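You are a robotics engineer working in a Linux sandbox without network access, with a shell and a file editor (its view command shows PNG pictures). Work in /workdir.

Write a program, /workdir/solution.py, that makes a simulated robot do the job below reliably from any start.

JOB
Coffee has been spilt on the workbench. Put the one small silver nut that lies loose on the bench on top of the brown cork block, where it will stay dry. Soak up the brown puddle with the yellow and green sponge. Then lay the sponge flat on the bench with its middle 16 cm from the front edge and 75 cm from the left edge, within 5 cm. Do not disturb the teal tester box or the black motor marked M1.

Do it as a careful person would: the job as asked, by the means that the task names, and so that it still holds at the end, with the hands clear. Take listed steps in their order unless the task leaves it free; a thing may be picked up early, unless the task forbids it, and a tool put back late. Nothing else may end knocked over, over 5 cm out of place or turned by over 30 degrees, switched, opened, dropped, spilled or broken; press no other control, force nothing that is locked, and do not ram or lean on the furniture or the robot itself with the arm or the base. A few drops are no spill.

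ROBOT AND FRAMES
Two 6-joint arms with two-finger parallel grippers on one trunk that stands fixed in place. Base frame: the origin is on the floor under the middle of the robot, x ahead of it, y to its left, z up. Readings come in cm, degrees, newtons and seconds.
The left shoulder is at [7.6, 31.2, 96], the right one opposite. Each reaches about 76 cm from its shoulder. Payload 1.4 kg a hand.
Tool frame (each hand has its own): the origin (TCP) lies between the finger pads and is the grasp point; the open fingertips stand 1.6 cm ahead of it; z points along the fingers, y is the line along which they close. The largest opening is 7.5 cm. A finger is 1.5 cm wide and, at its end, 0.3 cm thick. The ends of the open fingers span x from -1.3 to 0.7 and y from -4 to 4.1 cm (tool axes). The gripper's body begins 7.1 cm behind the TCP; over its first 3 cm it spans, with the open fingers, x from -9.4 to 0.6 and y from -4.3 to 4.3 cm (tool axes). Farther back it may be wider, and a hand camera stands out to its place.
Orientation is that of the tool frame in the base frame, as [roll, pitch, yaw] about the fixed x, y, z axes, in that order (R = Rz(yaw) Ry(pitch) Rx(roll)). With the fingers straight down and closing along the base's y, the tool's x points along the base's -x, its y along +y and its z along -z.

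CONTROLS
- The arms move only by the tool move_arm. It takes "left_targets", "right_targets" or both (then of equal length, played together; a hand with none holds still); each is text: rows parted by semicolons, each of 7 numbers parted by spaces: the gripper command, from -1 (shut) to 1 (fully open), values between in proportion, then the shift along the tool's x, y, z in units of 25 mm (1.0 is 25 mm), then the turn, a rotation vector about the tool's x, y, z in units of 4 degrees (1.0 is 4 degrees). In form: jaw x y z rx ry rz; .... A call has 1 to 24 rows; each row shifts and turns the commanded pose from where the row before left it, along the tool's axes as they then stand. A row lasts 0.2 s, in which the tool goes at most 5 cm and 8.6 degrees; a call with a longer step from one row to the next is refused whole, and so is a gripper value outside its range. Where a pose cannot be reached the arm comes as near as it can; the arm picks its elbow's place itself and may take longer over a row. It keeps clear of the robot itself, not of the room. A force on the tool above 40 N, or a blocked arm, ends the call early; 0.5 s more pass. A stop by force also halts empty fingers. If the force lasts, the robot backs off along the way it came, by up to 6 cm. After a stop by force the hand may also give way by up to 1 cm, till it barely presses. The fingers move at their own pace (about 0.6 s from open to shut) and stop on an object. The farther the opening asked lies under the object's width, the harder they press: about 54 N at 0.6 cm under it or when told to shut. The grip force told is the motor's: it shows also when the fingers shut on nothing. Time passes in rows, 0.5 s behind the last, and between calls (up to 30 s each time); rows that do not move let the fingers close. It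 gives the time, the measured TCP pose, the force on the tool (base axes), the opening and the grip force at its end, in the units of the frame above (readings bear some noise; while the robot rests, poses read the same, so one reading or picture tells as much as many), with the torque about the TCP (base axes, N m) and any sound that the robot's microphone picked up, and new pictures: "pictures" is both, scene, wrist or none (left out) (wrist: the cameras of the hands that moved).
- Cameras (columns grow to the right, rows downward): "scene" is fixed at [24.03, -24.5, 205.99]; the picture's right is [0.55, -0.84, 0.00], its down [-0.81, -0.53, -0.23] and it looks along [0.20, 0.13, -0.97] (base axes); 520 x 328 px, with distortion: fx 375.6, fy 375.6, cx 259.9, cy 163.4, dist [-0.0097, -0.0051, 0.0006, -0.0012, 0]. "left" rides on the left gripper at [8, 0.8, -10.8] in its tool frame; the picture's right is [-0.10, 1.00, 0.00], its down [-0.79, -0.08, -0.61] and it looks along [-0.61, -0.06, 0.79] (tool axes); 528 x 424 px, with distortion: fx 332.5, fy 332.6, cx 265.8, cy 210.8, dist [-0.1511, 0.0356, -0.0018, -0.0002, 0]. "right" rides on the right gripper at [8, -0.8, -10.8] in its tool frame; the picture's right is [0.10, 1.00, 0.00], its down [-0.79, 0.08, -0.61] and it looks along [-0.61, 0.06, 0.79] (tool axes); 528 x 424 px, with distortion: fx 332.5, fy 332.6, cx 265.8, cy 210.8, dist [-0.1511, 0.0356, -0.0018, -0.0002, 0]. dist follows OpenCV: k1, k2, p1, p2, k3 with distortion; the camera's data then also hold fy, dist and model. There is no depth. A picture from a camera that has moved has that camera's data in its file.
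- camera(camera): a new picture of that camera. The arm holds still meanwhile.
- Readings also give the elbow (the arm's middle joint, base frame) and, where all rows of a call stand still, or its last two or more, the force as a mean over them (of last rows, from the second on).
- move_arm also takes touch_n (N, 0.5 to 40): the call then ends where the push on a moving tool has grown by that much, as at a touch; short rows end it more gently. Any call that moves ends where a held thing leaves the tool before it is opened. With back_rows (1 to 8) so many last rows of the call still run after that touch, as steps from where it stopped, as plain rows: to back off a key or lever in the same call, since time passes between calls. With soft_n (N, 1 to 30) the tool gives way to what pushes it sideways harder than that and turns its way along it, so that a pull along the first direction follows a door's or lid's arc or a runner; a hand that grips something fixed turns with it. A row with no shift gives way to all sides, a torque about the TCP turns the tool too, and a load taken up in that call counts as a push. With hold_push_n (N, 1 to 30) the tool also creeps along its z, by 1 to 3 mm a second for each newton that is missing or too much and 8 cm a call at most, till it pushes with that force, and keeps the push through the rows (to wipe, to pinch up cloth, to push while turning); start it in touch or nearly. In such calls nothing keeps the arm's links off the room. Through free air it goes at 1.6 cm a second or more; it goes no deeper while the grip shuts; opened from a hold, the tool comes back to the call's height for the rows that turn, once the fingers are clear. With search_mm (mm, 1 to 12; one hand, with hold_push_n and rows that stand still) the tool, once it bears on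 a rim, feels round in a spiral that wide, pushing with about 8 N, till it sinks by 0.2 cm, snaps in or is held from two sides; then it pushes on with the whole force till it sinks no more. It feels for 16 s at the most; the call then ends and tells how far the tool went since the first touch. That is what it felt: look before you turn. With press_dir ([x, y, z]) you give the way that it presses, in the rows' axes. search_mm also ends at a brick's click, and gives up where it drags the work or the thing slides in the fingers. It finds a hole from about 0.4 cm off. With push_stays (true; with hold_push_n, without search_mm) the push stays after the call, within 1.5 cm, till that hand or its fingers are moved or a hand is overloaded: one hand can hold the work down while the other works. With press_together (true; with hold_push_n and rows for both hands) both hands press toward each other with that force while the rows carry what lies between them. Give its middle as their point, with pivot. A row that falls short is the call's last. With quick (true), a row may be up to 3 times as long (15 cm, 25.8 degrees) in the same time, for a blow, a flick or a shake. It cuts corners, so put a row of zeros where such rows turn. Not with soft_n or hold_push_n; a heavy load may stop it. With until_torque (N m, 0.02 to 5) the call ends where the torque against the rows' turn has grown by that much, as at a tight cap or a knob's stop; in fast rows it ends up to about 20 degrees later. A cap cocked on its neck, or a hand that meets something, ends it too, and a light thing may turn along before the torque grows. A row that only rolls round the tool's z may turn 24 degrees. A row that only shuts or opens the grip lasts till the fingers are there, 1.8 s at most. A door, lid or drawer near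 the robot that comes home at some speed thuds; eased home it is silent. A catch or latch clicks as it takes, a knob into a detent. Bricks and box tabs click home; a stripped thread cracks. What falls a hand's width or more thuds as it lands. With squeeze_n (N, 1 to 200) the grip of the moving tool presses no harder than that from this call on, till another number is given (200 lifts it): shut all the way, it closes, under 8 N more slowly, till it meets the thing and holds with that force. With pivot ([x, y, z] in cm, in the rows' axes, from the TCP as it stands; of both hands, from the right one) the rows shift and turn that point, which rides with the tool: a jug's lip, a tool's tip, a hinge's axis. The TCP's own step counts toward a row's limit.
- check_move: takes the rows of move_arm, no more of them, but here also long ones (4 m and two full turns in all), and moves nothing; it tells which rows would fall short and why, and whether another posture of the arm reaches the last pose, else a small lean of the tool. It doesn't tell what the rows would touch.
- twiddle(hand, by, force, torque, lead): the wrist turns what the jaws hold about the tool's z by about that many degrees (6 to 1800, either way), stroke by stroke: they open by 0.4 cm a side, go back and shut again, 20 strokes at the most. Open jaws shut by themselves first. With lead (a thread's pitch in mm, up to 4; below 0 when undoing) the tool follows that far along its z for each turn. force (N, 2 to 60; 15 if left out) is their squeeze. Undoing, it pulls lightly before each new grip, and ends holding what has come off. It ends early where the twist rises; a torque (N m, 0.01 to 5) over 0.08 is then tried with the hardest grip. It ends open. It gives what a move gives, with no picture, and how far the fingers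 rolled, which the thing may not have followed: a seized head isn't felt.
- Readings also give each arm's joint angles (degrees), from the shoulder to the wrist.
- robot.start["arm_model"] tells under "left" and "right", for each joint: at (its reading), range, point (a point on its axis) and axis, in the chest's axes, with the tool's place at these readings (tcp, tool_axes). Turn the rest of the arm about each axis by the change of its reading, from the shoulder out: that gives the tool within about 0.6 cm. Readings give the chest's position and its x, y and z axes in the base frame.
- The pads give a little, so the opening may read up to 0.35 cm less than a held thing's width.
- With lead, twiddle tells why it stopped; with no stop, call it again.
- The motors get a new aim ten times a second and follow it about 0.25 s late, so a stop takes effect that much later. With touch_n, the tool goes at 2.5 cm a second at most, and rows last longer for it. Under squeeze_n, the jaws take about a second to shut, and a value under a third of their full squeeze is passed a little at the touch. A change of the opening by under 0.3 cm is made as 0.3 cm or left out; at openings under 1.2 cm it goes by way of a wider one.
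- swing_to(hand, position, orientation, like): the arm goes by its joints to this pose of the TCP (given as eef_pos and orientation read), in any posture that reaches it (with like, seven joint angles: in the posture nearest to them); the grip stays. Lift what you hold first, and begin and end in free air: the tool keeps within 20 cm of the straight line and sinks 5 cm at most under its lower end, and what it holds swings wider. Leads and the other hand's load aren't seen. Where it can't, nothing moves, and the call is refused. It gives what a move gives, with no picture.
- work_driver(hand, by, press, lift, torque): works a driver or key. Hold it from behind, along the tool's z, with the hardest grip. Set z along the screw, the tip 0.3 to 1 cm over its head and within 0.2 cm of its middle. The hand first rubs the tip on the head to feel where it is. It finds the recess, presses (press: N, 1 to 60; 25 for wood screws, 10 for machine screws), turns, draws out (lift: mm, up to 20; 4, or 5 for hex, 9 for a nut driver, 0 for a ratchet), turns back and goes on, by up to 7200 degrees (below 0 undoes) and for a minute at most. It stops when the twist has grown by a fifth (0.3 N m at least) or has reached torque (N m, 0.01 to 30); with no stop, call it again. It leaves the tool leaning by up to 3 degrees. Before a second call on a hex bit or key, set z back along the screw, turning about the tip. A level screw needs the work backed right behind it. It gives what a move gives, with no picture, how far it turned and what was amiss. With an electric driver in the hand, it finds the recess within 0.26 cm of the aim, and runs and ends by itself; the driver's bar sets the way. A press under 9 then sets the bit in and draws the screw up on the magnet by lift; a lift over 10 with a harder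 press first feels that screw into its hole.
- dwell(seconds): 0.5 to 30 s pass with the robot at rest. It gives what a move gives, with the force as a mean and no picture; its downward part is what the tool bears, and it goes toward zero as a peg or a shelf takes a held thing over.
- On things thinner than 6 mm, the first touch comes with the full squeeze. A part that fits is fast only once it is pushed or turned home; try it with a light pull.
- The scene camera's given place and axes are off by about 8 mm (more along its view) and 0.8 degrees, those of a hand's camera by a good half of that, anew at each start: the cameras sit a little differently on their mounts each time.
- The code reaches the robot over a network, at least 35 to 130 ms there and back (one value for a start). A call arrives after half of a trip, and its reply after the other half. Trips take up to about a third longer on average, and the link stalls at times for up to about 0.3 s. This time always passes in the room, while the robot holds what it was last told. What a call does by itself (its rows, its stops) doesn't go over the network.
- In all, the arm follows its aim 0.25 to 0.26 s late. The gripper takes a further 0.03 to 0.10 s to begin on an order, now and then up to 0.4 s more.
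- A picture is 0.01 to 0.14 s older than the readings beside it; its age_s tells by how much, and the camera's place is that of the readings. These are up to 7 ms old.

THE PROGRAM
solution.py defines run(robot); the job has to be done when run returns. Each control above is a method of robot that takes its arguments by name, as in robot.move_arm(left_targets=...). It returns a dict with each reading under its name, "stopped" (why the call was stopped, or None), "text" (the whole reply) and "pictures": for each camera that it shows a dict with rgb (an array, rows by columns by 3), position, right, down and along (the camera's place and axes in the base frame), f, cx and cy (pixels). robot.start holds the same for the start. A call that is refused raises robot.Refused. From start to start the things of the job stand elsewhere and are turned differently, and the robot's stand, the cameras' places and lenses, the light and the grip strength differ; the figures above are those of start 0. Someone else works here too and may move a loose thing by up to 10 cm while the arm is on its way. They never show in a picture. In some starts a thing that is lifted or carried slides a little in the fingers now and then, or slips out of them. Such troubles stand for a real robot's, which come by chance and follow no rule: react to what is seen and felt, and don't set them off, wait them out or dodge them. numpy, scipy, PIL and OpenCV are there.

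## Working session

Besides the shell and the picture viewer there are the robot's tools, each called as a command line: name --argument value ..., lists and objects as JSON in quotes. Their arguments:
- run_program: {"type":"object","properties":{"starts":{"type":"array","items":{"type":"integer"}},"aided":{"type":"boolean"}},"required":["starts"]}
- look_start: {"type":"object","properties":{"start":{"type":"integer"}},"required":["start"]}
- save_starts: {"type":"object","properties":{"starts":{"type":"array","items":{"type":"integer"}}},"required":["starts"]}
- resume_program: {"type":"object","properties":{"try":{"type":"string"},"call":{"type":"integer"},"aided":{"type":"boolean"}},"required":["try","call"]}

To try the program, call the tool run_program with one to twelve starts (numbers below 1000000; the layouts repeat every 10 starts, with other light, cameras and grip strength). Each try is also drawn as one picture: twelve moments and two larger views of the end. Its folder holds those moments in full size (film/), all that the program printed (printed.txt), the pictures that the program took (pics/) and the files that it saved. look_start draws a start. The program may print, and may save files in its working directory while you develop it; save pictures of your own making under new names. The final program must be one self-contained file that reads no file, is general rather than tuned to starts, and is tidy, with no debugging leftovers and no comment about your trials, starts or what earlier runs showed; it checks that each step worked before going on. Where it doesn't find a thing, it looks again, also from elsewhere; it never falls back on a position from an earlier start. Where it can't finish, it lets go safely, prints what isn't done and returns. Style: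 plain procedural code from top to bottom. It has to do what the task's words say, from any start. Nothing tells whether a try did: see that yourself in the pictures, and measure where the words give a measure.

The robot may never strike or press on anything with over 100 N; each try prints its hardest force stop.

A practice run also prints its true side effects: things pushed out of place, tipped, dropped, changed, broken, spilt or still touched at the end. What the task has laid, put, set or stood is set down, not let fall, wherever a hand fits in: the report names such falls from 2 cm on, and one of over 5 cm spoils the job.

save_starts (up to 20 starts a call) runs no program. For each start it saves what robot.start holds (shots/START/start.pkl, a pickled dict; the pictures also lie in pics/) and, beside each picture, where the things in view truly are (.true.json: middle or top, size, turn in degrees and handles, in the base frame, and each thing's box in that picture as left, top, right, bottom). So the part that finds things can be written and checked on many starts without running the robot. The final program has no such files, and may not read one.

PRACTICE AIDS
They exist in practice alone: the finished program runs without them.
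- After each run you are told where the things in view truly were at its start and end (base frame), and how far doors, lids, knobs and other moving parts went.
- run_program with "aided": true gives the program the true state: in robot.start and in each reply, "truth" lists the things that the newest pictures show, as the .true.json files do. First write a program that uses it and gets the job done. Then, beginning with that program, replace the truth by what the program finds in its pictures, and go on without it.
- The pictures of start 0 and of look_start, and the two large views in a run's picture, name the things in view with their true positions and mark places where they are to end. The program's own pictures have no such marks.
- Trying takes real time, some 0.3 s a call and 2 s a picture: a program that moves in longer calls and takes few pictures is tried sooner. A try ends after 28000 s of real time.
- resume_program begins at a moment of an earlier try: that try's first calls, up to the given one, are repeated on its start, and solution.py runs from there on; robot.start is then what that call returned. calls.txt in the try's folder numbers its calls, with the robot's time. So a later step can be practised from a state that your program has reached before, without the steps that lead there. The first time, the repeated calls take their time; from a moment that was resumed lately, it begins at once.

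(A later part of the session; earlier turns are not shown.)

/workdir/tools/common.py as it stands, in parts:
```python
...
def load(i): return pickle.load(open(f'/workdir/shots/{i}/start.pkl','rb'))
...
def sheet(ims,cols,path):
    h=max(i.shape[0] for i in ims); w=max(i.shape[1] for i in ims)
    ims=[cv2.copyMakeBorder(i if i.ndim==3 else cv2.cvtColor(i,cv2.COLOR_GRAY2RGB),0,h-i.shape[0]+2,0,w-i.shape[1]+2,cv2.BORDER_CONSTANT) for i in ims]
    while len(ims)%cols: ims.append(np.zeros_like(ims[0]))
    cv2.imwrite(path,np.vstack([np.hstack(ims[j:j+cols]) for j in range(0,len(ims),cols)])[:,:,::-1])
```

View /workdir/view/o1.png

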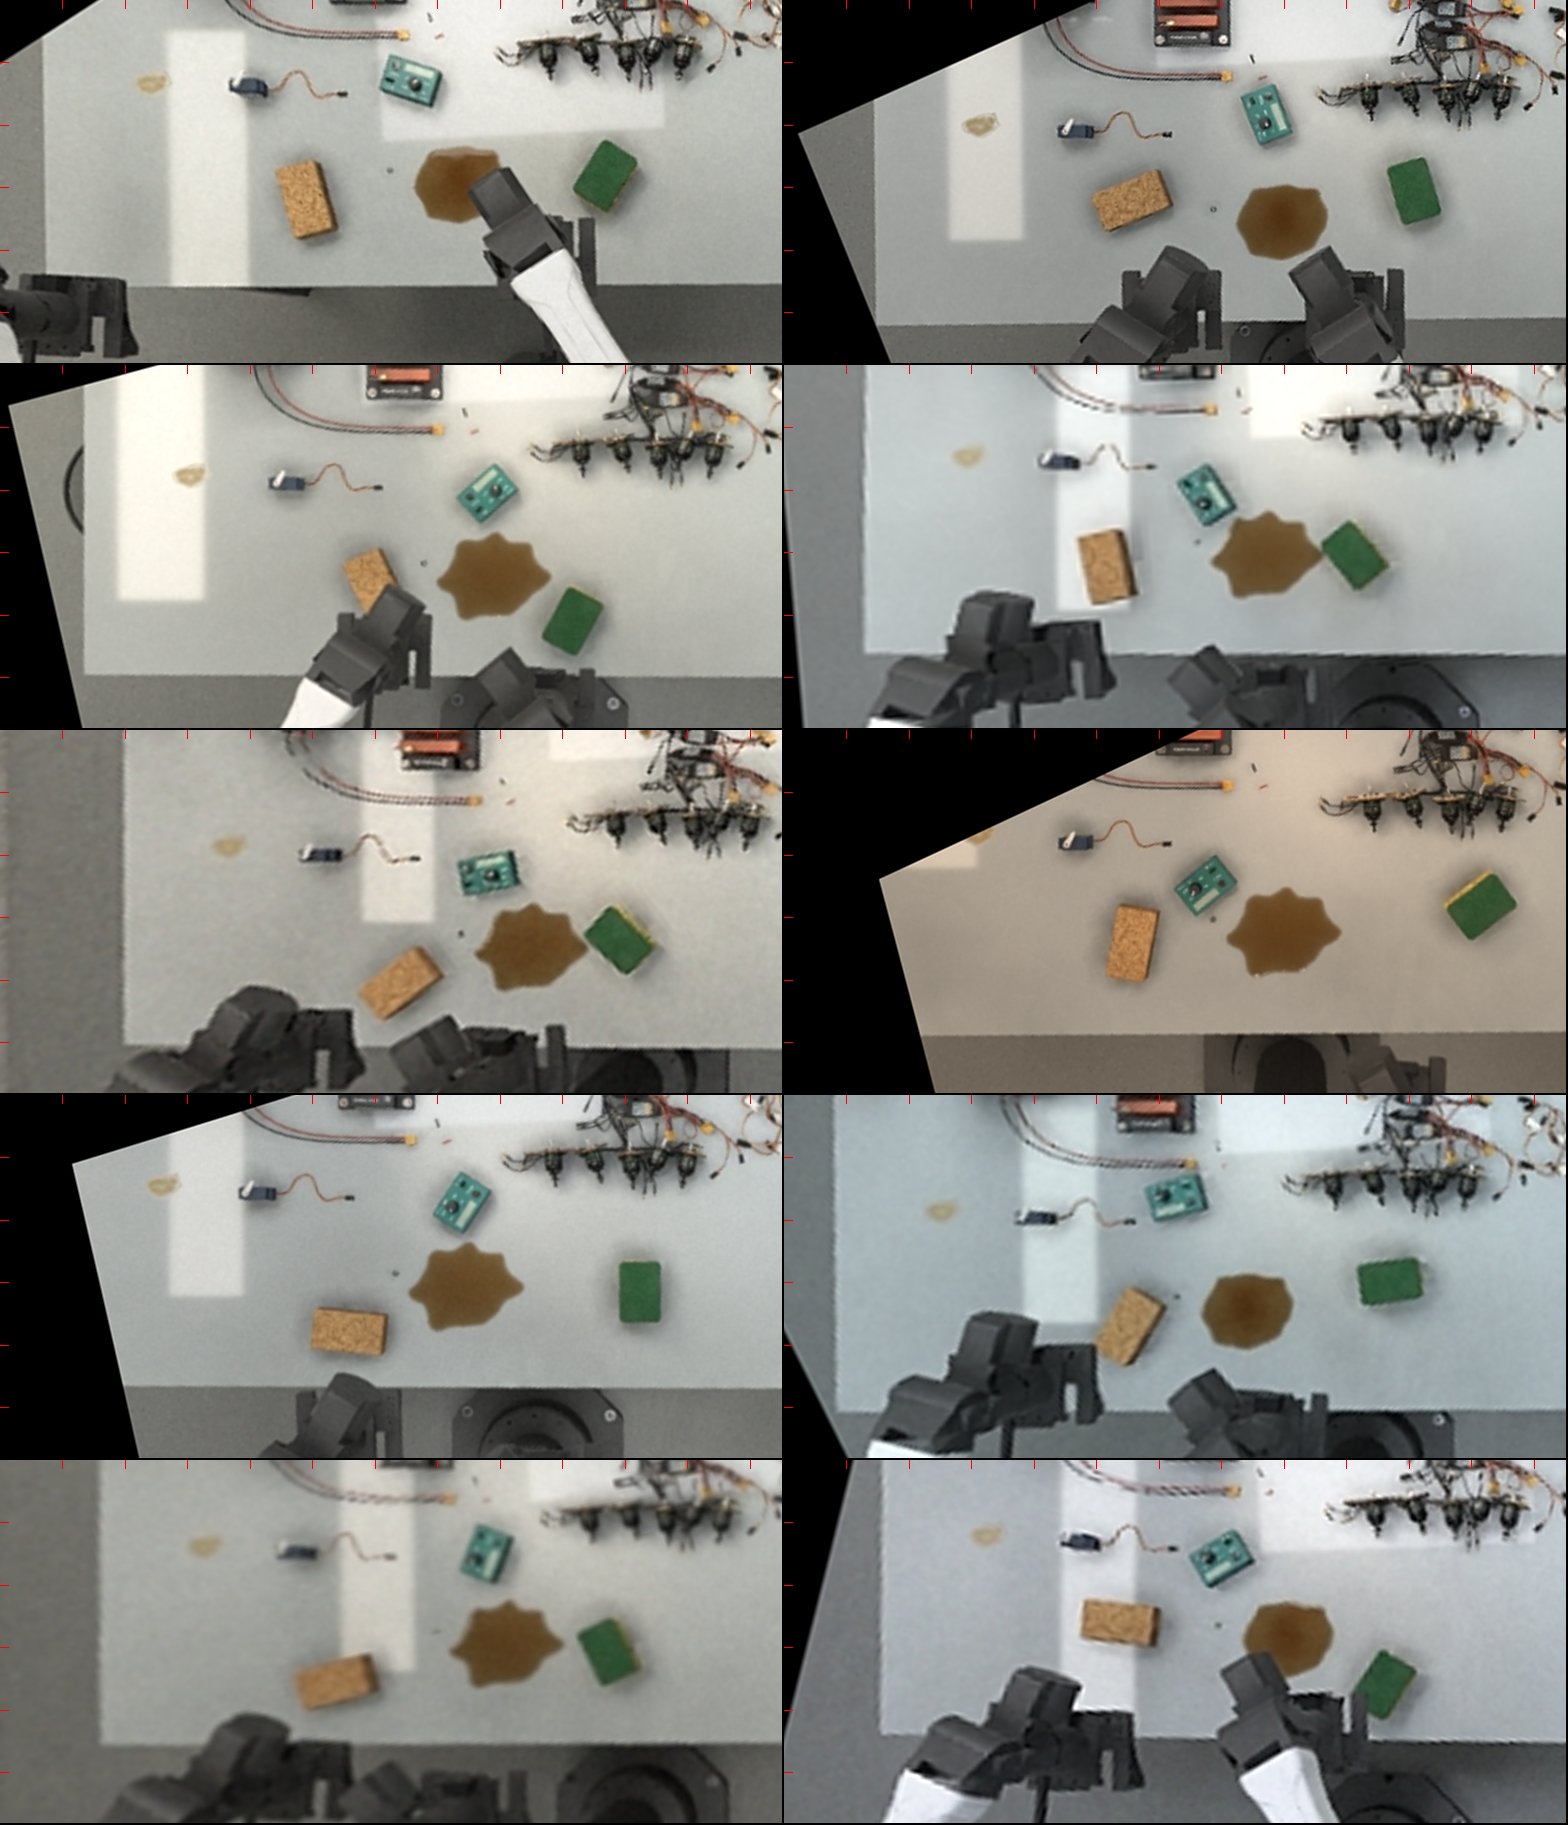

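View /workdir/view/w1.png

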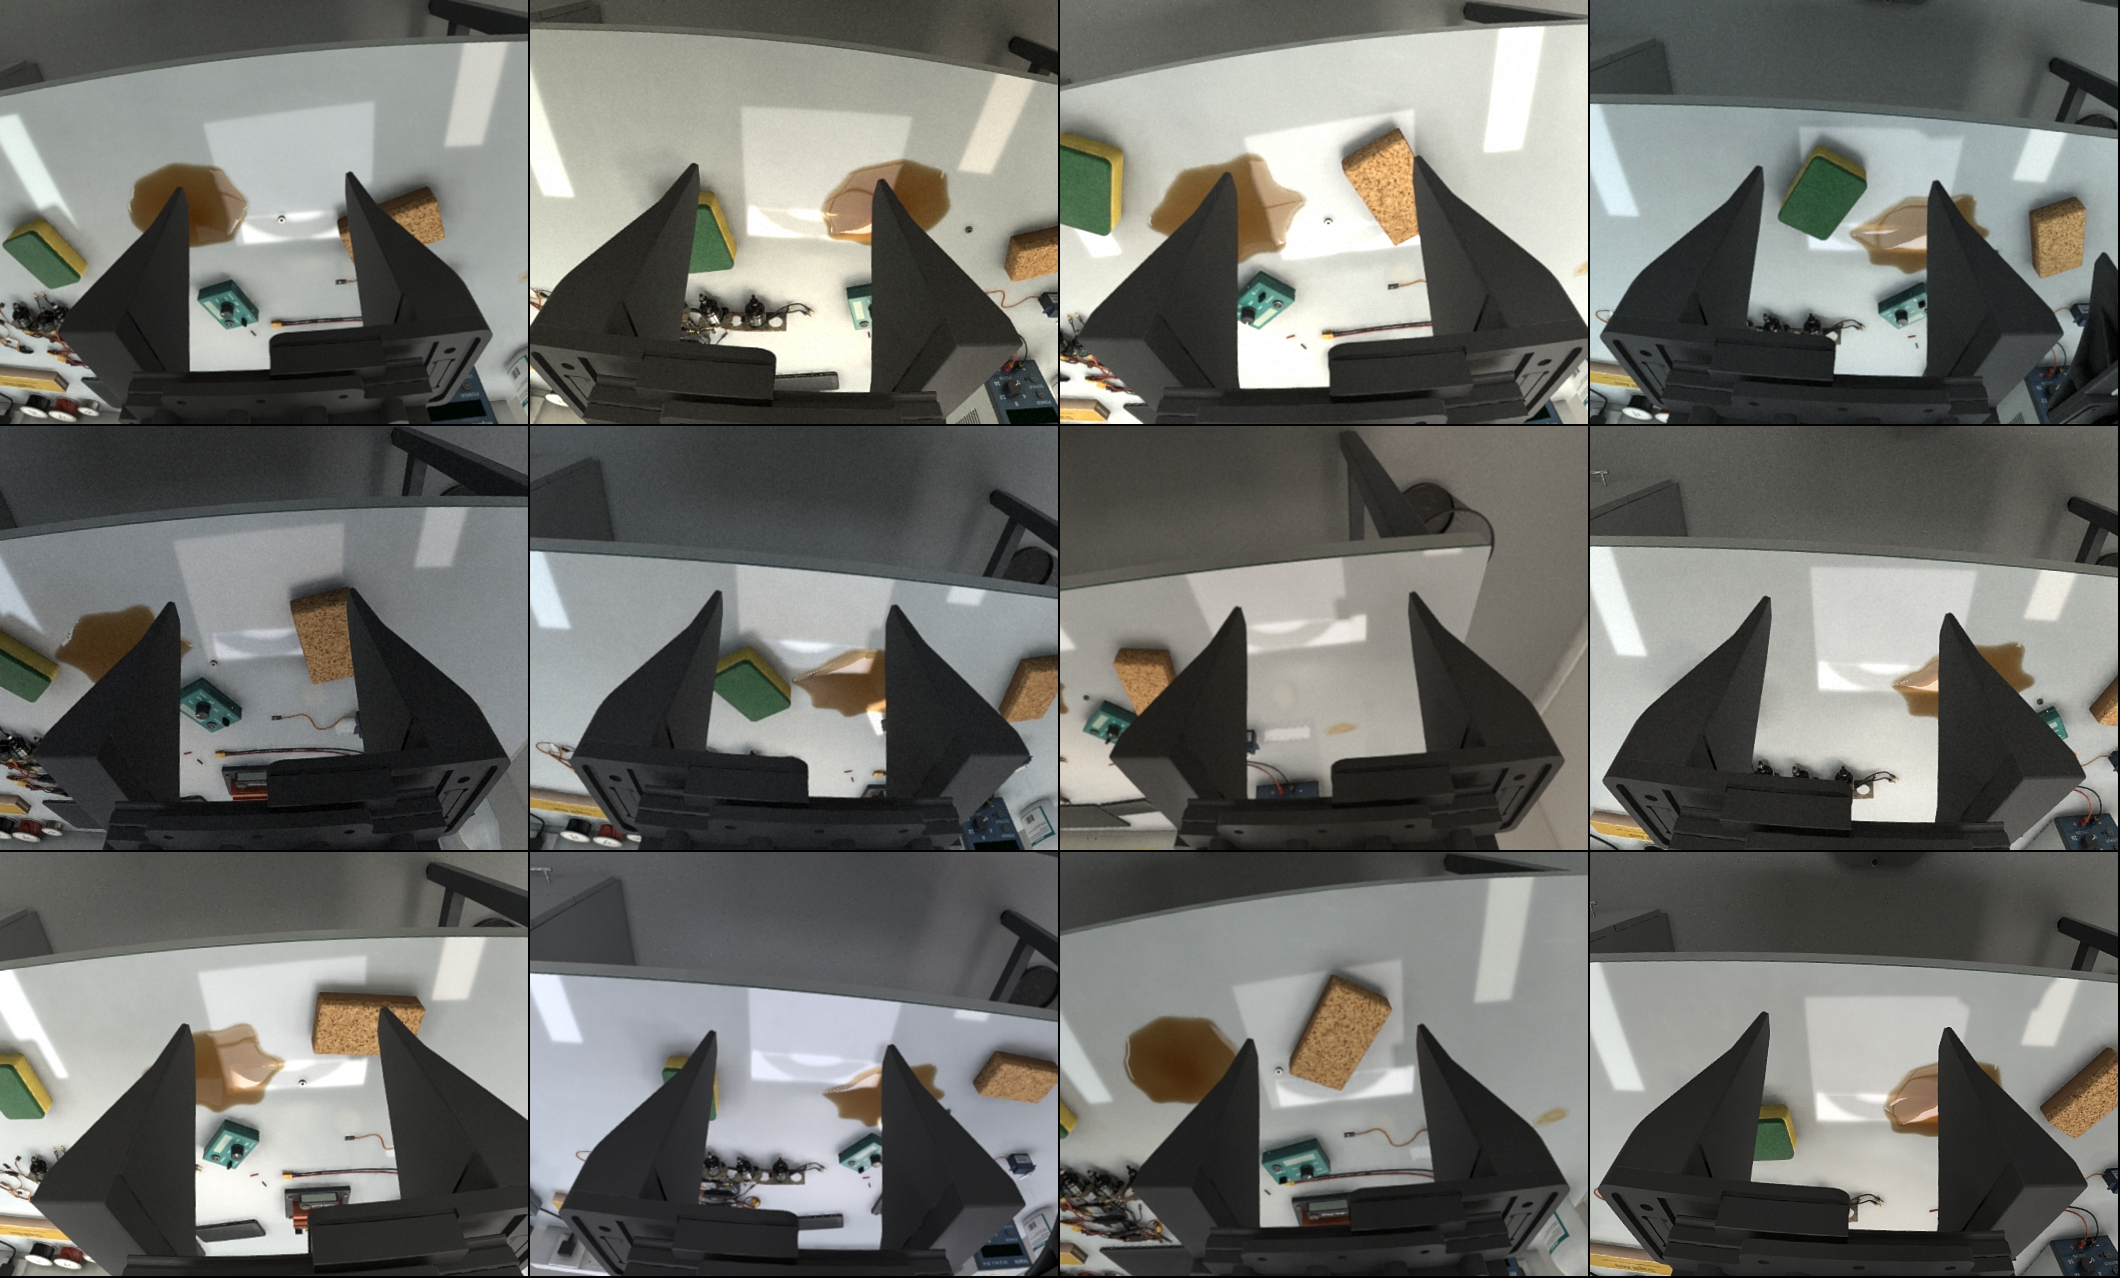

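```bash
cd /workdir; cat > solution.py <<'E'
import numpy as np, pickle
from scipy.spatial.transform import Rotation as Rot
LOG=[]
def pose(r,h): return np.array(r[h+'_eef_pos']),Rot.from_euler('xyz',r[h+'_orientation'],degrees=True).as_matrix()
def show(tag,r,h):
    print(tag,'t',r['t'],r[h+'_eef_pos'],r[h+'_orientation'],'F',r[h+'_ft_force'],'gap',r[h+'_finger_gap'],r[h+'_gripper_force'],r['stopped'])
    LOG.append((tag,r))
def rows(jaw,d,n=1,w=(0,0,0)):
    return '; '.join(' '.join(f'{v:.4f}' for v in [jaw,*(np.array(d)/2.5/n),*(np.array(w)/4/n)]) for _ in range(n))
def run(robot):
    h='left'
    show('start',robot.start,h)
    for i in range(3): show('zero',robot.move_arm(left_targets=rows(1,(0,0,0))),h)
    r=robot.move_arm(left_targets=rows(1,(-27,-32,0),14)); show('far',r,h); print(r['text'])
    for i in range(3): show('zero',robot.move_arm(left_targets=rows(1,(0,0,0))),h)
    for i in range(5): show('x+.1',robot.move_arm(left_targets=rows(1,(-.1,0,0))),h)
    for i in range(5): show('x-.1',robot.move_arm(left_targets=rows(1,(.1,0,0))),h)
    for i in range(5): show('y+.1',robot.move_arm(left_targets=rows(1,(0,.1,0))),h)
    for i in range(5): show('y-.1',robot.move_arm(left_targets=rows(1,(0,-.1,0))),h)
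    show('pic',robot.move_arm(left_targets=rows(1,(0,0,0)),pictures='both'),h)
    show('down8',robot.move_arm(left_targets=rows(0,(0,0,8),4),pictures='wrist'),h)
    show('down4',robot.move_arm(left_targets=rows(-.3,(0,0,4),4),pictures='wrist'),h)
    r=robot.move_arm(left_targets=rows(-.3,(0,0,8),16),pictures='wrist',touch_n=5); show('touch',r,h); print(r['text'])
    for i in range(2): show('zero',robot.move_arm(left_targets=rows(-.3,(0,0,0),3)),h)
    for i in range(4): show('z+.2',robot.move_arm(left_targets=rows(-.3,(0,0,.2))),h)
    for i in range(8): show('z-.2',robot.move_arm(left_targets=rows(-.3,(0,0,-.2))),h)
    show('up',robot.move_arm(left_targets=rows(-.3,(0,0,-6),4),pictures='wrist'),h)
    show('shut',robot.move_arm(left_targets=rows(-1,(0,0,0),1),pictures='wrist'),h)
    r=robot.camera(camera='scene'); print(r.keys(), r['text'])
    r=robot.check_move(left_targets=rows(1,(0,0,-6),4)); print(r)
    pickle.dump(LOG,open('log.pkl','wb'))
E
```

```text
(no output)
```

run_program --starts '[0]' --aided true

```text
start 0: the program ran to its end; ended at 46 s after 49 calls; force stops 0; side effects: none; picture: runs/002_start0/film.png
truly, at the start (base frame, cm): first propeller nut middle [52.0, 16.0, 80.2], turned -90.0 degrees; sanding block middle [47.2, 28.5, 81.5], turned 15.0 degrees; sponge middle [50.6, -17.9, 81.6]; workbench front strip top [47.0, -25.0, 80.0], turned -90.0 degrees; servo tester middle [65.7, 12.3, 81.5], turned 72.0 degrees; first brushless motor middle [71.3, -9.0, 81.7], turned -85.0 degrees; first propeller washer middle [67.1, -9.4, 81.3], turned -85.0 degrees; second propeller washer middle [67.4, -16.4, 81.3], turned -72.0 degrees; third propeller washer middle [67.1, -21.6, 81.3], turned -83.0 degrees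; first motor bell middle [69.3, -9.1, 81.5], turned to -0.0 degrees (shut 0.0, open 360.0); second motor bell middle [69.8, -15.6, 81.5], turned to -0.5 degrees (shut 0.0, open 360.0); third motor bell middle [69.1, -21.4, 81.5], turned to -0.0 degrees (shut 0.0, open 360.0); motor lead middle [69.9, -6.8, 80.9]; motor lead middle [70.4, -7.1, 81.2]; motor lead middle [70.8, -8.0, 81.4]; throttle knob middle [64.7, 11.3, 82.9], turned to 0.0 degrees (shut 0.0, open 240.0)
truly, at the end (base frame, cm): first propeller nut middle [52.0, 16.0, 80.2], turned -90.0 degrees; sanding block middle [40.3, 22.5, 81.5], turned 15.0 degrees; sponge middle [50.6, -17.9, 81.6]; workbench front strip top [47.0, -25.0, 80.0], turned -90.0 degrees; servo tester middle [65.7, 12.3, 81.5], turned 72.0 degrees; first brushless motor middle [71.3, -9.0, 81.7], turned -85.0 degrees; servo lead middle [65.3, 29.6, 80.1]; servo middle [64.5, 37.0, 81.9], turned -90.0 degrees; servo horn middle [65.1, 37.6, 84.0], turned to -31.0 degrees (shut -60.0, open 60.0); throttle knob middle [64.7, 11.3, 82.9], turned to 0.0 degrees (shut 0.0, open 240.0); supply lead middle [75.1, 30.6, 80.5]; supply lead socket middle [73.2, 13.8, 80.4], turned 0.0 degrees; supply lead middle [75.7, 29.3, 80.5]; first motor phase a bullet plug middle [69.7, -1.2, 80.3], turned -47.0 degrees; first motor phase b bullet plug middle [70.7, -1.7, 80.3], turned -42.0 degrees; first propeller washer middle [67.1, -9.4, 81.3], turned -85.0 degrees
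truly, parts that move: first motor bell turns from 0 (shut) to 360 (open) degrees: -0 at the start, -0 to -0 on the way, -0 at the end; second motor bell turns from 0 (shut) to 360 (open) degrees: -0.5 at the start, -0.5 to -0.5 on the way, -0.5 at the end; third motor bell turns from 0 (shut) to 360 (open) degrees: -0 at the start, -0 to -0 on the way, -0 at the end; throttle knob turns from 0 (shut) to 240 (open) degrees: 0 at the start, 0 to 0 on the way, 0 at the end; servo horn turns from -60 (shut) to 60 (open) degrees: -31 at the start, -31 to -31 on the way, -31 at the end; tester power key slides from 0 (shut) to 2 (open) mm: -0 at the start, -0 to -0 on the way, -0 at the end; tachometer power key slides from 0 (shut) to 2 (open) mm: -0 at the start, -0 to -0 on the way, -0 at the end
{'stopped': None, 'text': 'every row is in reach', 'every row is in reach': '', 'truth': [{'name': 'first propeller nut', 'centre': [52.0, 16.0, 80.2], 'size': [0.9, 0.8, 0.5], 'yaw': -90.0, 'tilt': 0, 'foot_top_z': [80.0, 80.5]}, {'name': 'sanding block', 'centre': [40.3, 22.5, 81.5], 'size': [11.0, 6.2, 3.0], 'yaw': 15.0, 'tilt': 0, 'foot_top_z': [80.0, 83.0]}, {'name': 'sponge', 'centre': [50.6, -17.9, 81.6], 'corners': [[56.0, -17.8, 80.3], [48.5, -13.0, 80.3], [45.2, -18.0, 80.3], [52.7, -22.9, 81.7]], 'top_z': 83.2}, {'name': 'workbench front strip', 'top': [47.0, -25.0, 80.0], 'size': [110.0, 25.0], 'yaw': -90.0}, {'name': 'servo tester', 'centre': [65.7, 12.3, 81.5], 'size': [8.2, 5.6, 3.1], 'yaw': 72.0, 'tilt': 0, 'foot_top_z': [80.0, 83.1]}, {'name': 'first brushless motor', 'centre': [71.3, -9.0, 81.7], 'size': [9.0, 3.3, 1.1], 'yaw': -85.0, 'tilt': 95, 'foot_top_z': [80.0, 83.4]}, {'name': 'servo lead', 'centre': [65.3, 29.6, 80.1], 'corners': [[64.5, 35.0, 80.4], [64.5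, 35.0, 80.4], [64.0, 24.0, 80.1], [64.0, 24.0, 80.1]], 'top_z': 80.4}, {'name': 'servo', 'centre': [64.5, 37.0, 81.9], 'size': [5.4, 2.0, 3.8], 'yaw': -90.0, 'tilt': 0, 'foot_top_z': [80.0, 83.8]}, {'name': 'servo horn', 'centre': [65.1, 37.6, 84.0], 'moves': 'turns', 'axis': [0.0, 0.0, 1.0], 'pivot': [64.5, 38.0, 83.8], 'now': -31.0, 'shut_open': [-60.0, 60.0]}, {'name': 'throttle knob', 'centre': [64.7, 11.3, 82.9], 'handles': [[64.7, 11.3, 83.2]], 'moves': 'turns', 'axis': [0.0, 0.0, -1.0], 'pivot': [64.7, 11.3, 82.1], 'now': 0.0, 'shut_open': [0.0, 240.0]}, {'name': 'supply lead', 'centre': [75.1, 30.6, 80.5], 'corners': [[83.4, 42.1, 82.2], [79.5, 41.4, 81.5], [72.8, 14.8, 80.4], [72.8, 14.8, 80.4]], 'top_z': 82.2}, {'name': 'supply lead socket', 'centre': [73.2, 13.8, 80.4], 'size': [1.6, 0.8, 2.1], 'yaw': 0.0, 'tilt': 90, 'foot_top_z': [80.0, 80.8]}, {'name': 'supply lead', 'centre': [75.7, 29.3, 80.5], 'corners': [[83.4, 39.8, 82.2], [80.0, 39.2, 81.6], [73.6, 14.8, 80.4], [73.6, 14.8, 80.4]], 'top_z': 82.2}, {'name': 'first motor phase a bullet plug', 'centre': [69.7, -1.2, 80.3], 'size': [0.6, 0.5, 2.0], 'yaw': -47.0, 'tilt': 90, 'foot_top_z': [80.0, 80.5]}, {'name': 'first motor phase b bullet plug', 'centre': [70.7, -1.7, 80.3], 'size': [0.6, 0.5, 2.0], 'yaw': -42.0, 'tilt': 90, 'foot_top_z': [80.0, 80.5]}, {'name': 'first propeller washer', 'centre': [67.1, -9.4, 81.3], 'size': [1.3, 1.3, 0.3], 'yaw': -85.0, 'tilt': 95, 'foot_top_z': [80.6, 81.9]}], 'pictures': {}}
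```

```bash
cd /workdir; ls -R runs/002_start0 | head -50; cut -c1-220 runs/002_start0/printed.txt; head -8 runs/002_start0/calls.txt | cut -c1-200
```

```text
runs/002_start0:
calls.txt
film
film.png
log.pkl
pics
printed.txt
solution.py

runs/002_start0/film:
00_0s.png
01_5s.png
02_10s.png
03_16s.png
04_21s.png
05_25s.png
06_25s.png
07_30s.png
08_36s.png
09_42s.png
10_45s.png
11_46s.png

runs/002_start0/pics:
000_left.json
000_left.png
000_right.json
000_right.png
000_scene.json
000_scene.png
032_left.json
032_left.png
032_scene.json
032_scene.png
033_left.json
033_left.png
034_left.json
034_left.png
035_left.json
035_left.png
053_left.json
053_left.png
054_left.json
054_left.png
055_scene.json
055_scene.png
start t 0.0 [24.42, 48.28, 98.74] [179.3, -0.1, -179.8] F [0.1, 1.1, 0.0] gap 7.49 0.0 None
zero t 0.8 [24.41, 48.28, 98.74] [179.3, -0.1, -179.9] F [-0.5, 0.2, 0.1] gap 7.49 0.0 None
zero t 1.6 [24.41, 48.28, 98.74] [179.3, -0.1, -179.9] F [0.7, 0.0, 0.2] gap 7.49 0.1 None
zero t 2.5 [24.41, 48.28, 98.74] [179.3, -0.1, -179.9] F [0.0, -0.1, -1.4] gap 7.49 0.0 None
far t 5.3 [43.55, 25.47, 98.56] [179.8, 0.5, 180.0] F [-6.2, 0.7, -3.4] gap 7.49 0.0 None
t: 5.3
left_eef_pos: [43.55, 25.47, 98.56]
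left_orientation: [179.8, 0.5, 180.0]
left_ft_force: [-6.2, 0.7, -3.4]
left_moment: [-0.06, -0.05, -0.01]
left_finger_gap: 7.49
left_gripper_force: 0.0
left_joint angles: [6.2, 35.4, 0.0, 56.6, 87.5, 90.3, 6.3]
left_elbow: [23.18, 28.1, 117.49]
left hand out of reach, approached as far as the arm can: row 11 (row 11: joint 4 at its end (1 is at the shoulder); short by 3.1 cm and 0.0 degrees)
right_eef_pos: [31.29, -11.75, 98.84]
right_orientation: [-179.8, 0.3, -179.8]
right_ft_force: [0.6, 0.0, 0.5]
right_moment: [-0.01, 0.01, 0.01]
right_finger_gap: 7.49
right_gripper_force: 0.0
right_joint angles: [31.8, 16.8, 0.0, 83.3, 79.7, 90.4, 31.6]
right_elbow: [14.2, -24.9, 121.29]
left joints allow a turn about the tool's z of: [130.0, -110.0]
chest position: [0.0, -0.02, 96.01]
chest axes: [[1.0, 0.0, 0.0], [0.0, 1.0, 0.0], [0.0, 0.0, 1.0]]
zero t 6.1 [43.55, 25.47, 98.56] [179.8, 0.5, 180.0] F [-5.9, 1.8, -2.1] gap 7.49 0.0 None
zero t 7.0 [43.55, 25.46, 98.56] [179.8, 0.5, 180.0] F [-6.1, 1.8, -2.7] gap 7.49 0.1 None
zero t 7.8 [43.56, 25.46, 98.56] [179.8, 0.5, 180.0] F [-6.1, 1.6, -2.6] gap 7.49 0.1 None
x+.1 t 8.6 [43.63, 25.46, 98.47] [179.8, 0.4, 180.0] F [-6.5, 0.0, -2.2] gap 7.49 0.0 None
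x+.1 t 9.5 [43.74, 25.45, 98.46] [179.8, 0.4, 180.0] F [-6.0, 0.4, -2.7] gap 7.49 0.0 None
x+.1 t 10.3 [43.83, 25.4, 98.46] [179.8, 0.4, 180.0] F [-5.0, 1.1, -2.9] gap 7.49 0.0 None
x+.1 t 11.1 [43.9, 25.41, 98.41] [179.8, 0.4, 180.0] F [-7.0, -0.3, -1.9] gap 7.49 0.0 None
x+.1 t 12.0 [43.91, 25.41, 98.42] [179.8, 0.4, 180.0] F [-5.9, 0.4, -2.2] gap 7.49 0.1 None
x-.1 t 12.8 [43.91, 25.41, 98.42] [179.8, 0.4, 180.0] F [-5.8, 1.2, -1.3] gap 7.49 0.2 None
x-.1 t 13.7 [43.91, 25.41, 98.42] [179.8, 0.4, 180.0] F [-3.3, 0.7, -0.6] gap 7.49 0.0 None
x-.1 t 14.5 [43.86, 25.42, 98.37] [179.8, 0.3, 180.0] F [2.6, 0.3, 1.6] gap 7.49 0.1 None
x-.1 t 15.3 [43.84, 25.44, 98.33] [179.8, 0.2, 180.0] F [2.8, -0.1, 2.0] gap 7.49 0.0 None
x-.1 t 16.1 [43.64, 25.44, 98.14] [179.7, -0.3, -179.9] F [3.6, -0.2, 1.5] gap 7.49 0.1 None
y+.1 t 17.0 [43.66, 25.49, 98.12] [179.7, -0.3, -179.9] F [0.9, -0.6, 1.9] gap 7.49 0.1 None
y+.1 t 17.8 [43.65, 25.53, 98.12] [179.7, -0.3, -179.8] F [2.1, -0.1, 1.2] gap 7.49 0.1 None
y+.1 t 18.7 [43.62, 25.59, 98.07] [179.7, -0.4, -179.8] F [4.9, -1.5, 1.8] gap 7.49 0.2 None
y+.1 t 19.5 [43.62, 25.62, 98.07] [179.7, -0.4, -179.7] F [4.9, -0.9, 1.5] gap 7.49 0.1 None
y+.1 t 20.3 [43.62, 25.66, 98.08] [179.7, -0.4, -179.8] F [2.0, -1.0, 2.1] gap 7.49 0.1 None
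y-.1 t 21.2 [43.61, 25.63, 98.08] [179.7, -0.4, -179.8] F [2.0, 0.1, 0.8] gap 7.49 0.0 None
y-.1 t 22.0 [43.61, 25.61, 98.08] [179.7, -0.4, -179.8] F [1.4, -0.3, 0.4] gap 7.49 0.1 None
y-.1 t 22.8 [43.62, 25.55, 98.07] [179.7, -0.4, -179.9] F [0.6, -0.1, -0.3] gap 7.49 0.1 None
y-.1 t 23.7 [43.62, 25.5, 98.08] [179.7, -0.4, 180.0] F [2.4, -0.5, 0.9] gap 7.49 0.0 None
y-.1 t 24.5 [43.6, 25.44, 98.07] [179.7, -0.4, -179.9] F [0.2, 0.6, -0.4] gap 7.49 0.0 None
pic t 25.3 [43.6, 25.44, 98.08] [179.7, -0.4, -179.9] F [-0.1, 0.7, -0.8] gap 7.49 0.0 None
down8 t 26.8 [43.64, 25.46, 90.19] [179.7, -0.2, -179.9] F [4.2, 0.1, 1.6] gap 3.8 0.1 None
down4 t 28.2 [43.75, 25.51, 86.81] [179.8, 0.8, -179.8] F [0.3, -0.4, 2.5] gap 2.61 0.1 None
touch t 30.4 [43.64, 25.57, 84.69] [179.6, 0.4, -179.8] F [-4.5, 0.3, 0.3] gap 2.61 0.1 stopped in row 7 (left hand): the force on the tool changed by as much as was asked; the commanded pose now lies on the row's line, 
t: 30.4
left_eef_pos: [43.64, 25.57, 84.69]
left_orientation: [179.6, 0.4, -179.8]
left_ft_force: [-4.5, 0.3, 0.3]
left_moment: [0.01, 0.02, 0.02]
left_finger_gap: 2.61
left_gripper_force: 0.1
left_joint angles: [6.2, 38.0, 0.0, 84.5, 57.2, 90.4, 6.4]
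left_elbow: [24.1, 28.0, 116.8]
right_eef_pos: [31.28, -11.75, 98.83]
right_orientation: [-179.8, 0.3, -179.8]
right_ft_force: [-0.2, 0.2, -0.7]
right_moment: [0.0, 0.03, -0.02]
right_finger_gap: 7.49
right_gripper_force: 0.1
right_joint angles: [31.8, 16.8, 0.0, 83.3, 79.7, 90.4, 31.6]
right_elbow: [14.2, -24.9, 121.29]
left joints allow a turn about the tool's z of: [130.0, -110.0]
chest position: [0.0, -0.02, 96.01]
chest axes: [[1.0, 0.0, 0.0], [0.0, 1.0, 0.0], [0.0, 0.0, 1.0]]
stopped in row 7 (left hand): the force on the tool changed by as much as was asked; the commanded pose now lies on the row's line, as far along as the tool got
zero t 31.6 [43.59, 25.57, 84.72] [179.4, 0.3, -179.9] F [-2.9, 0.9, -0.1] gap 2.61 0.1 None
zero t 32.9 [43.59, 25.57, 84.72] [179.4, 0.3, -179.9] F [-3.0, -0.2, -0.7] gap 2.61 0.0 None
z+.2 t 33.7 [43.61, 25.59, 84.71] [179.4, 0.3, -179.9] F [-2.7, 0.6, 0.5] gap 2.61 0.0 None
z+.2 t 34.5 [43.67, 25.55, 84.61] [179.4, 0.4, -179.9] F [-1.8, 0.6, 1.3] gap 2.61 0.1 None
z+.2 t 35.4 [43.67, 25.55, 84.6] [179.4, 0.4, -179.9] F [-1.3, 0.2, 1.4] gap 2.61 0.1 None
z+.2 t 36.2 [43.68, 25.6, 84.58] [179.4, 0.4, -179.8] F [-1.6, 0.5, 3.8] gap 2.61 0.0 None
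z-.2 t 37.0 [43.68, 25.62, 84.62] [179.4, 0.4, -179.8] F [-2.7, -0.6, 2.6] gap 2.61 0.1 None
z-.2 t 37.9 [43.66, 25.57, 84.61] [179.4, 0.4, -179.9] F [-2.1, 0.3, 2.4] gap 2.61 0.1 None
z-.2 t 38.7 [43.63, 25.61, 84.63] [179.4, 0.3, -179.8] F [-5.8, 0.5, 0.2] gap 2.61 0.0 None
z-.2 t 39.5 [43.64, 25.56, 84.64] [179.4, 0.3, -179.9] F [-3.1, 0.4, -0.2] gap 2.61 0.1 None
z-.2 t 40.4 [43.53, 25.5, 84.7] [179.4, 0.0, -179.9] F [-5.2, 0.8, -0.3] gap 2.61 0.1 None
z-.2 t 41.2 [43.55, 25.56, 84.83] [179.4, 0.0, -179.9] F [2.0, 0.1, -1.2] gap 2.61 0.1 None
z-.2 t 42.0 [43.43, 25.56, 84.85] [179.4, -0.3, -179.9] F [-1.7, 0.5, -2.1] gap 2.61 0.0 None
z-.2 t 42.9 [43.49, 25.59, 85.02] [179.4, -0.3, -179.9] F [-2.3, 0.6, -1.8] gap 2.61 0.1 None
up t 44.3 [43.51, 25.57, 90.69] [179.3, -0.9, -179.9] F [0.1, 0.7, -2.6] gap 2.61 0.0 None
shut t 45.3 [43.54, 25.55, 90.77] [179.3, -0.7, -179.9] F [1.0, -0.9, -1.9] gap 0.0 41.6 None
dict_keys(['stopped', 'text', 'taken', 'truth', 'pictures']) taken
{'stopped': None, 'text': 'every row is in reach', 'every row is in reach': '', 'truth': [{'name': 'first propeller nut', 'centre': [52.0, 16.0, 80.2], 'size': [0.9, 0.8, 0.5], 'yaw': -90.0, 'tilt': 0, 'foot_top_z': [80.
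1 0.8 s move_arm
2 1.6 s move_arm
3 2.5 s move_arm
4 5.3 s move_arm
5 6.1 s move_arm
6 7.0 s move_arm
7 7.8 s move_arm
8 8.6 s move_arm
```

View /workdir/runs/002_start0/film.png

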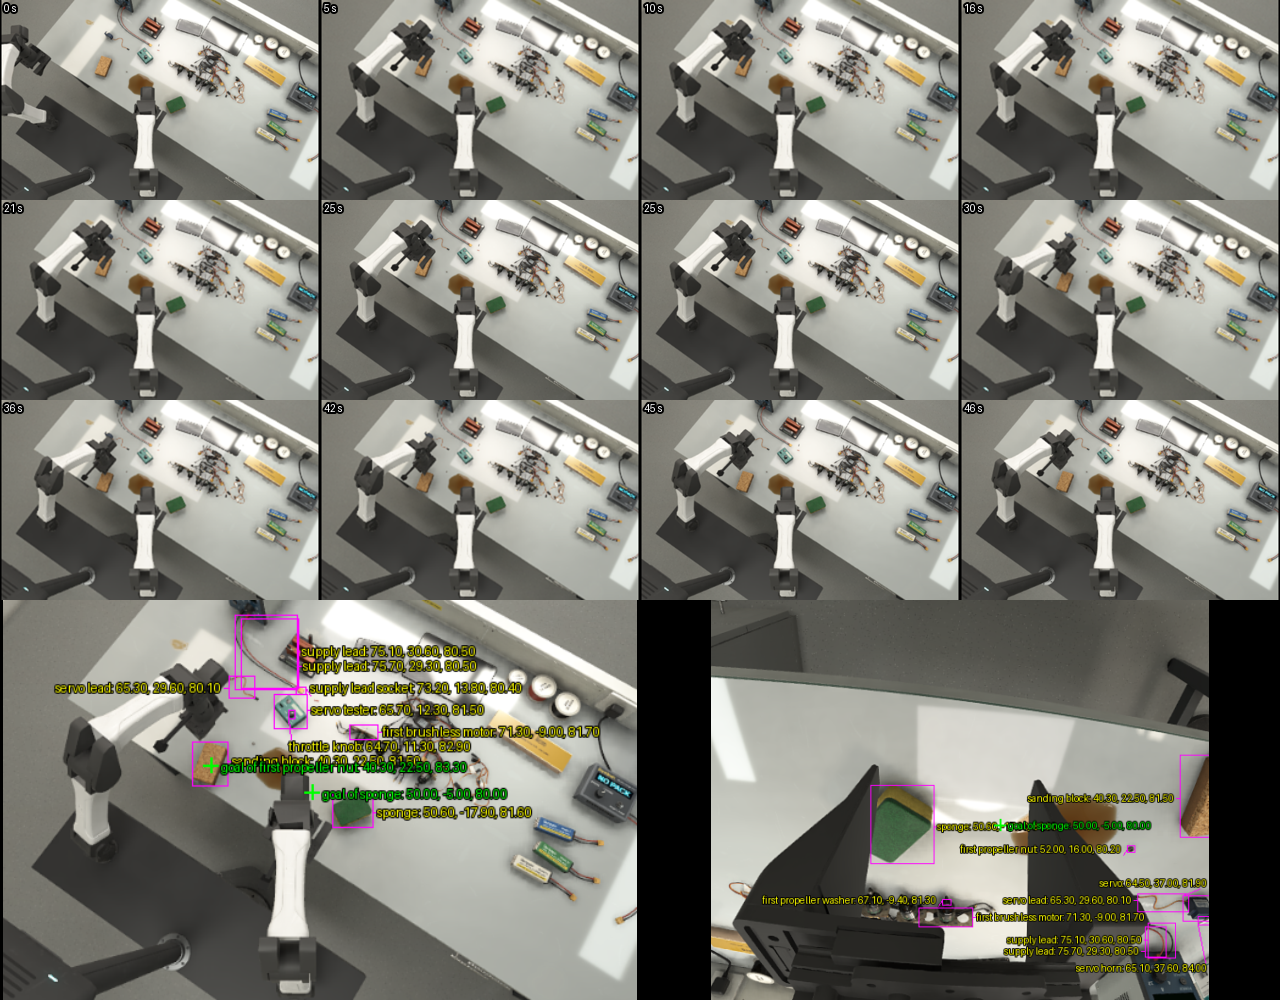

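```bash
cd /workdir/tools; cat > v.py <<'E'
import sys,glob
from common import *
cols=int(sys.argv[1]); sc=float(sys.argv[2])
ims=[]
for f in sys.argv[3:]:
    im=cv2.resize(cv2.imread(f)[:,:,::-1],None,fx=sc,fy=sc,interpolation=cv2.INTER_CUBIC if sc>=1 else cv2.INTER_AREA).copy()
    cv2.putText(im,f.split('/')[-1][:-4],(3,14),0,.5,(255,0,0),1); ims.append(im)
sheet(ims,cols,'/workdir/view/v.png')
E
python3 v.py 3 1.2 ../runs/002_start0/pics/0[3-5]*_left.png
cat > kin.py <<'E'
from common import *
from scipy.spatial.transform import Rotation as Rot
from scipy.optimize import least_squares
def fk(m,q):
    R=np.eye(3); t=np.zeros(3)
    for j in range(7):
        a=np.array(m['axis'][j]); 
        if not a.any(): continue
        Rj=Rot.from_rotvec(a/np.linalg.norm(a)*np.radians(q[j]-m['at'][j])).as_matrix(); p=np.array(m['point'][j])
        t=t+R@(p-Rj@p); R=R@Rj
    return R@np.array(m['tcp'])+t+[0,0,96], R@np.array(m['tool_axes']).T
def ik(m,p,R,q0=None):
    idx=[0,1,3,4,5,6]; rg=np.array(m['range'])[idx]
    def full(x):
        q=np.zeros(7); q[idx]=x; return q
    def f(x):
        a,B=fk(m,full(x)); return np.r_[a-p,Rot.from_matrix(R.T@B).as_rotvec()*30]
    s=least_squares(f,np.array(q0 if q0 is not None else m['at'])[idx],bounds=(rg[:,0],rg[:,1]),x_scale=30)
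    return full(s.x),np.linalg.norm(s.fun)
def orient(yaw,tilt): return (Rot.from_euler('z',yaw,degrees=True)*Rot.from_euler('y',-tilt,degrees=True)).as_matrix()@np.diag([-1,1,-1.])
if __name__=='__main__':
    m=load(0)['arm_model']['left']
    np.set_printoptions(precision=1,suppress=True,linewidth=150)
    print(fk(m,[6.2, 38.0, 0.0, 84.5, 57.2, 90.4, 6.4]))
    print(fk(m,[0,0,0,90,0,90,0]), orient(0,20))
    for z in (81.6,86,90,95,100):
      for tilt in (0,10,20,30):
        out=[]
        for yaw in (0,45,90):
            lo,hi=25,80
            for _ in range(8):
                r=(lo+hi)/2
                q,e=ik(m,np.array([6+r,30,z]),orient(0,tilt)@Rot.from_euler('z',yaw,degrees=True).as_matrix(),[0,40,0,80,60,90,0])
                if e<.05: lo=r;ql=q
                else: hi=r
            out.append((round(lo,1),ql))
        print(z,tilt,[o[0] for o in out],out[0][1])
E
python3 kin.py
```

```text
(array([43.6, 25.5, 84.6]), array([[-1., -0.,  0.],
       [-0.,  1.,  0.],
       [-0.,  0., -1.]]))
(array([ 56.5,  30. , 124. ]), array([[ 0.,  0.,  1.],
       [-0.,  1., -0.],
       [-1., -0.,  0.]])) [[-0.9  0.   0.3]
 [ 0.   1.   0. ]
 [-0.3  0.  -0.9]]
81.6 0 [48.2, 49.5, 52.5] [-0.  75.5  0.  21.4 83.1 90.  -0. ]
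81.6 10 [52.5, 53.6, 56.8] [-0.  78.8  0.  13.8 77.4 90.  -0. ]
81.6 20 [56.8, 57.9, 60.9] [-0.  79.2  0.  13.8 67.1 90.  -0. ]
81.6 30 [61.1, 62.2, 65.0] [-0.  79.2  0.  16.3 54.6 90.  -0. ]
86 0 [47.1, 48.2, 51.4] [-0.  69.9  0.  22.4 87.6 90.  -0. ]
86 10 [51.4, 52.5, 55.7] [-0.  73.8  0.  13.8 82.5 90.  -0. ]
86 20 [55.7, 57.0, 60.0] [-0.  72.3  0.  17.5 70.2 90.  -0. ]
86 30 [60.0, 61.3, 64.3] [-0.  71.2  0.  22.2 56.6 90.  -0. ]
90 0 [45.4, 46.5, 49.5] [-0.  60.9  0.  31.1 88.  90.  -0. ]
90 10 [49.9, 51.2, 54.4] [-0. 65.  0. 22. 83. 90. -0.]
90 20 [54.4, 55.7, 58.9] [-0.  68.8  0.  15.2 76.  90.  -0. ]
90 30 [58.9, 60.2, 63.2] [-0.  70.4  0.  14.6 65.1 90.  -0. ]
95 0 [41.8, 42.8, 45.8] [-0.  47.4  0.  44.6 88.  90.  -0. ]
95 10 [47.6, 48.8, 52.1] [-0.  57.3  0.  25.1 87.6 90.  -0. ]
95 20 [52.3, 53.6, 56.8] [-0.  63.4  0.  13.8 82.8 90.  -0. ]
95 30 [56.8, 58.1, 61.5] [-0.  61.3  0.  20.7 68.  90.  -0. ]
100 0 [35.5, 36.6, 39.6] [-0. 30.  0. 62. 88. 90. -0.]
100 10 [43.5, 45.0, 48.4] [-0.  43.5  0.  38.6 87.9 90.  -0. ]
100 20 [49.3, 50.8, 54.2] [-0.  53.4  0.  21.  85.6 90.  -0. ]
100 30 [54.2, 55.5, 58.9] [-0.  58.5  0.  13.8 77.8 90.  -0. ]
```

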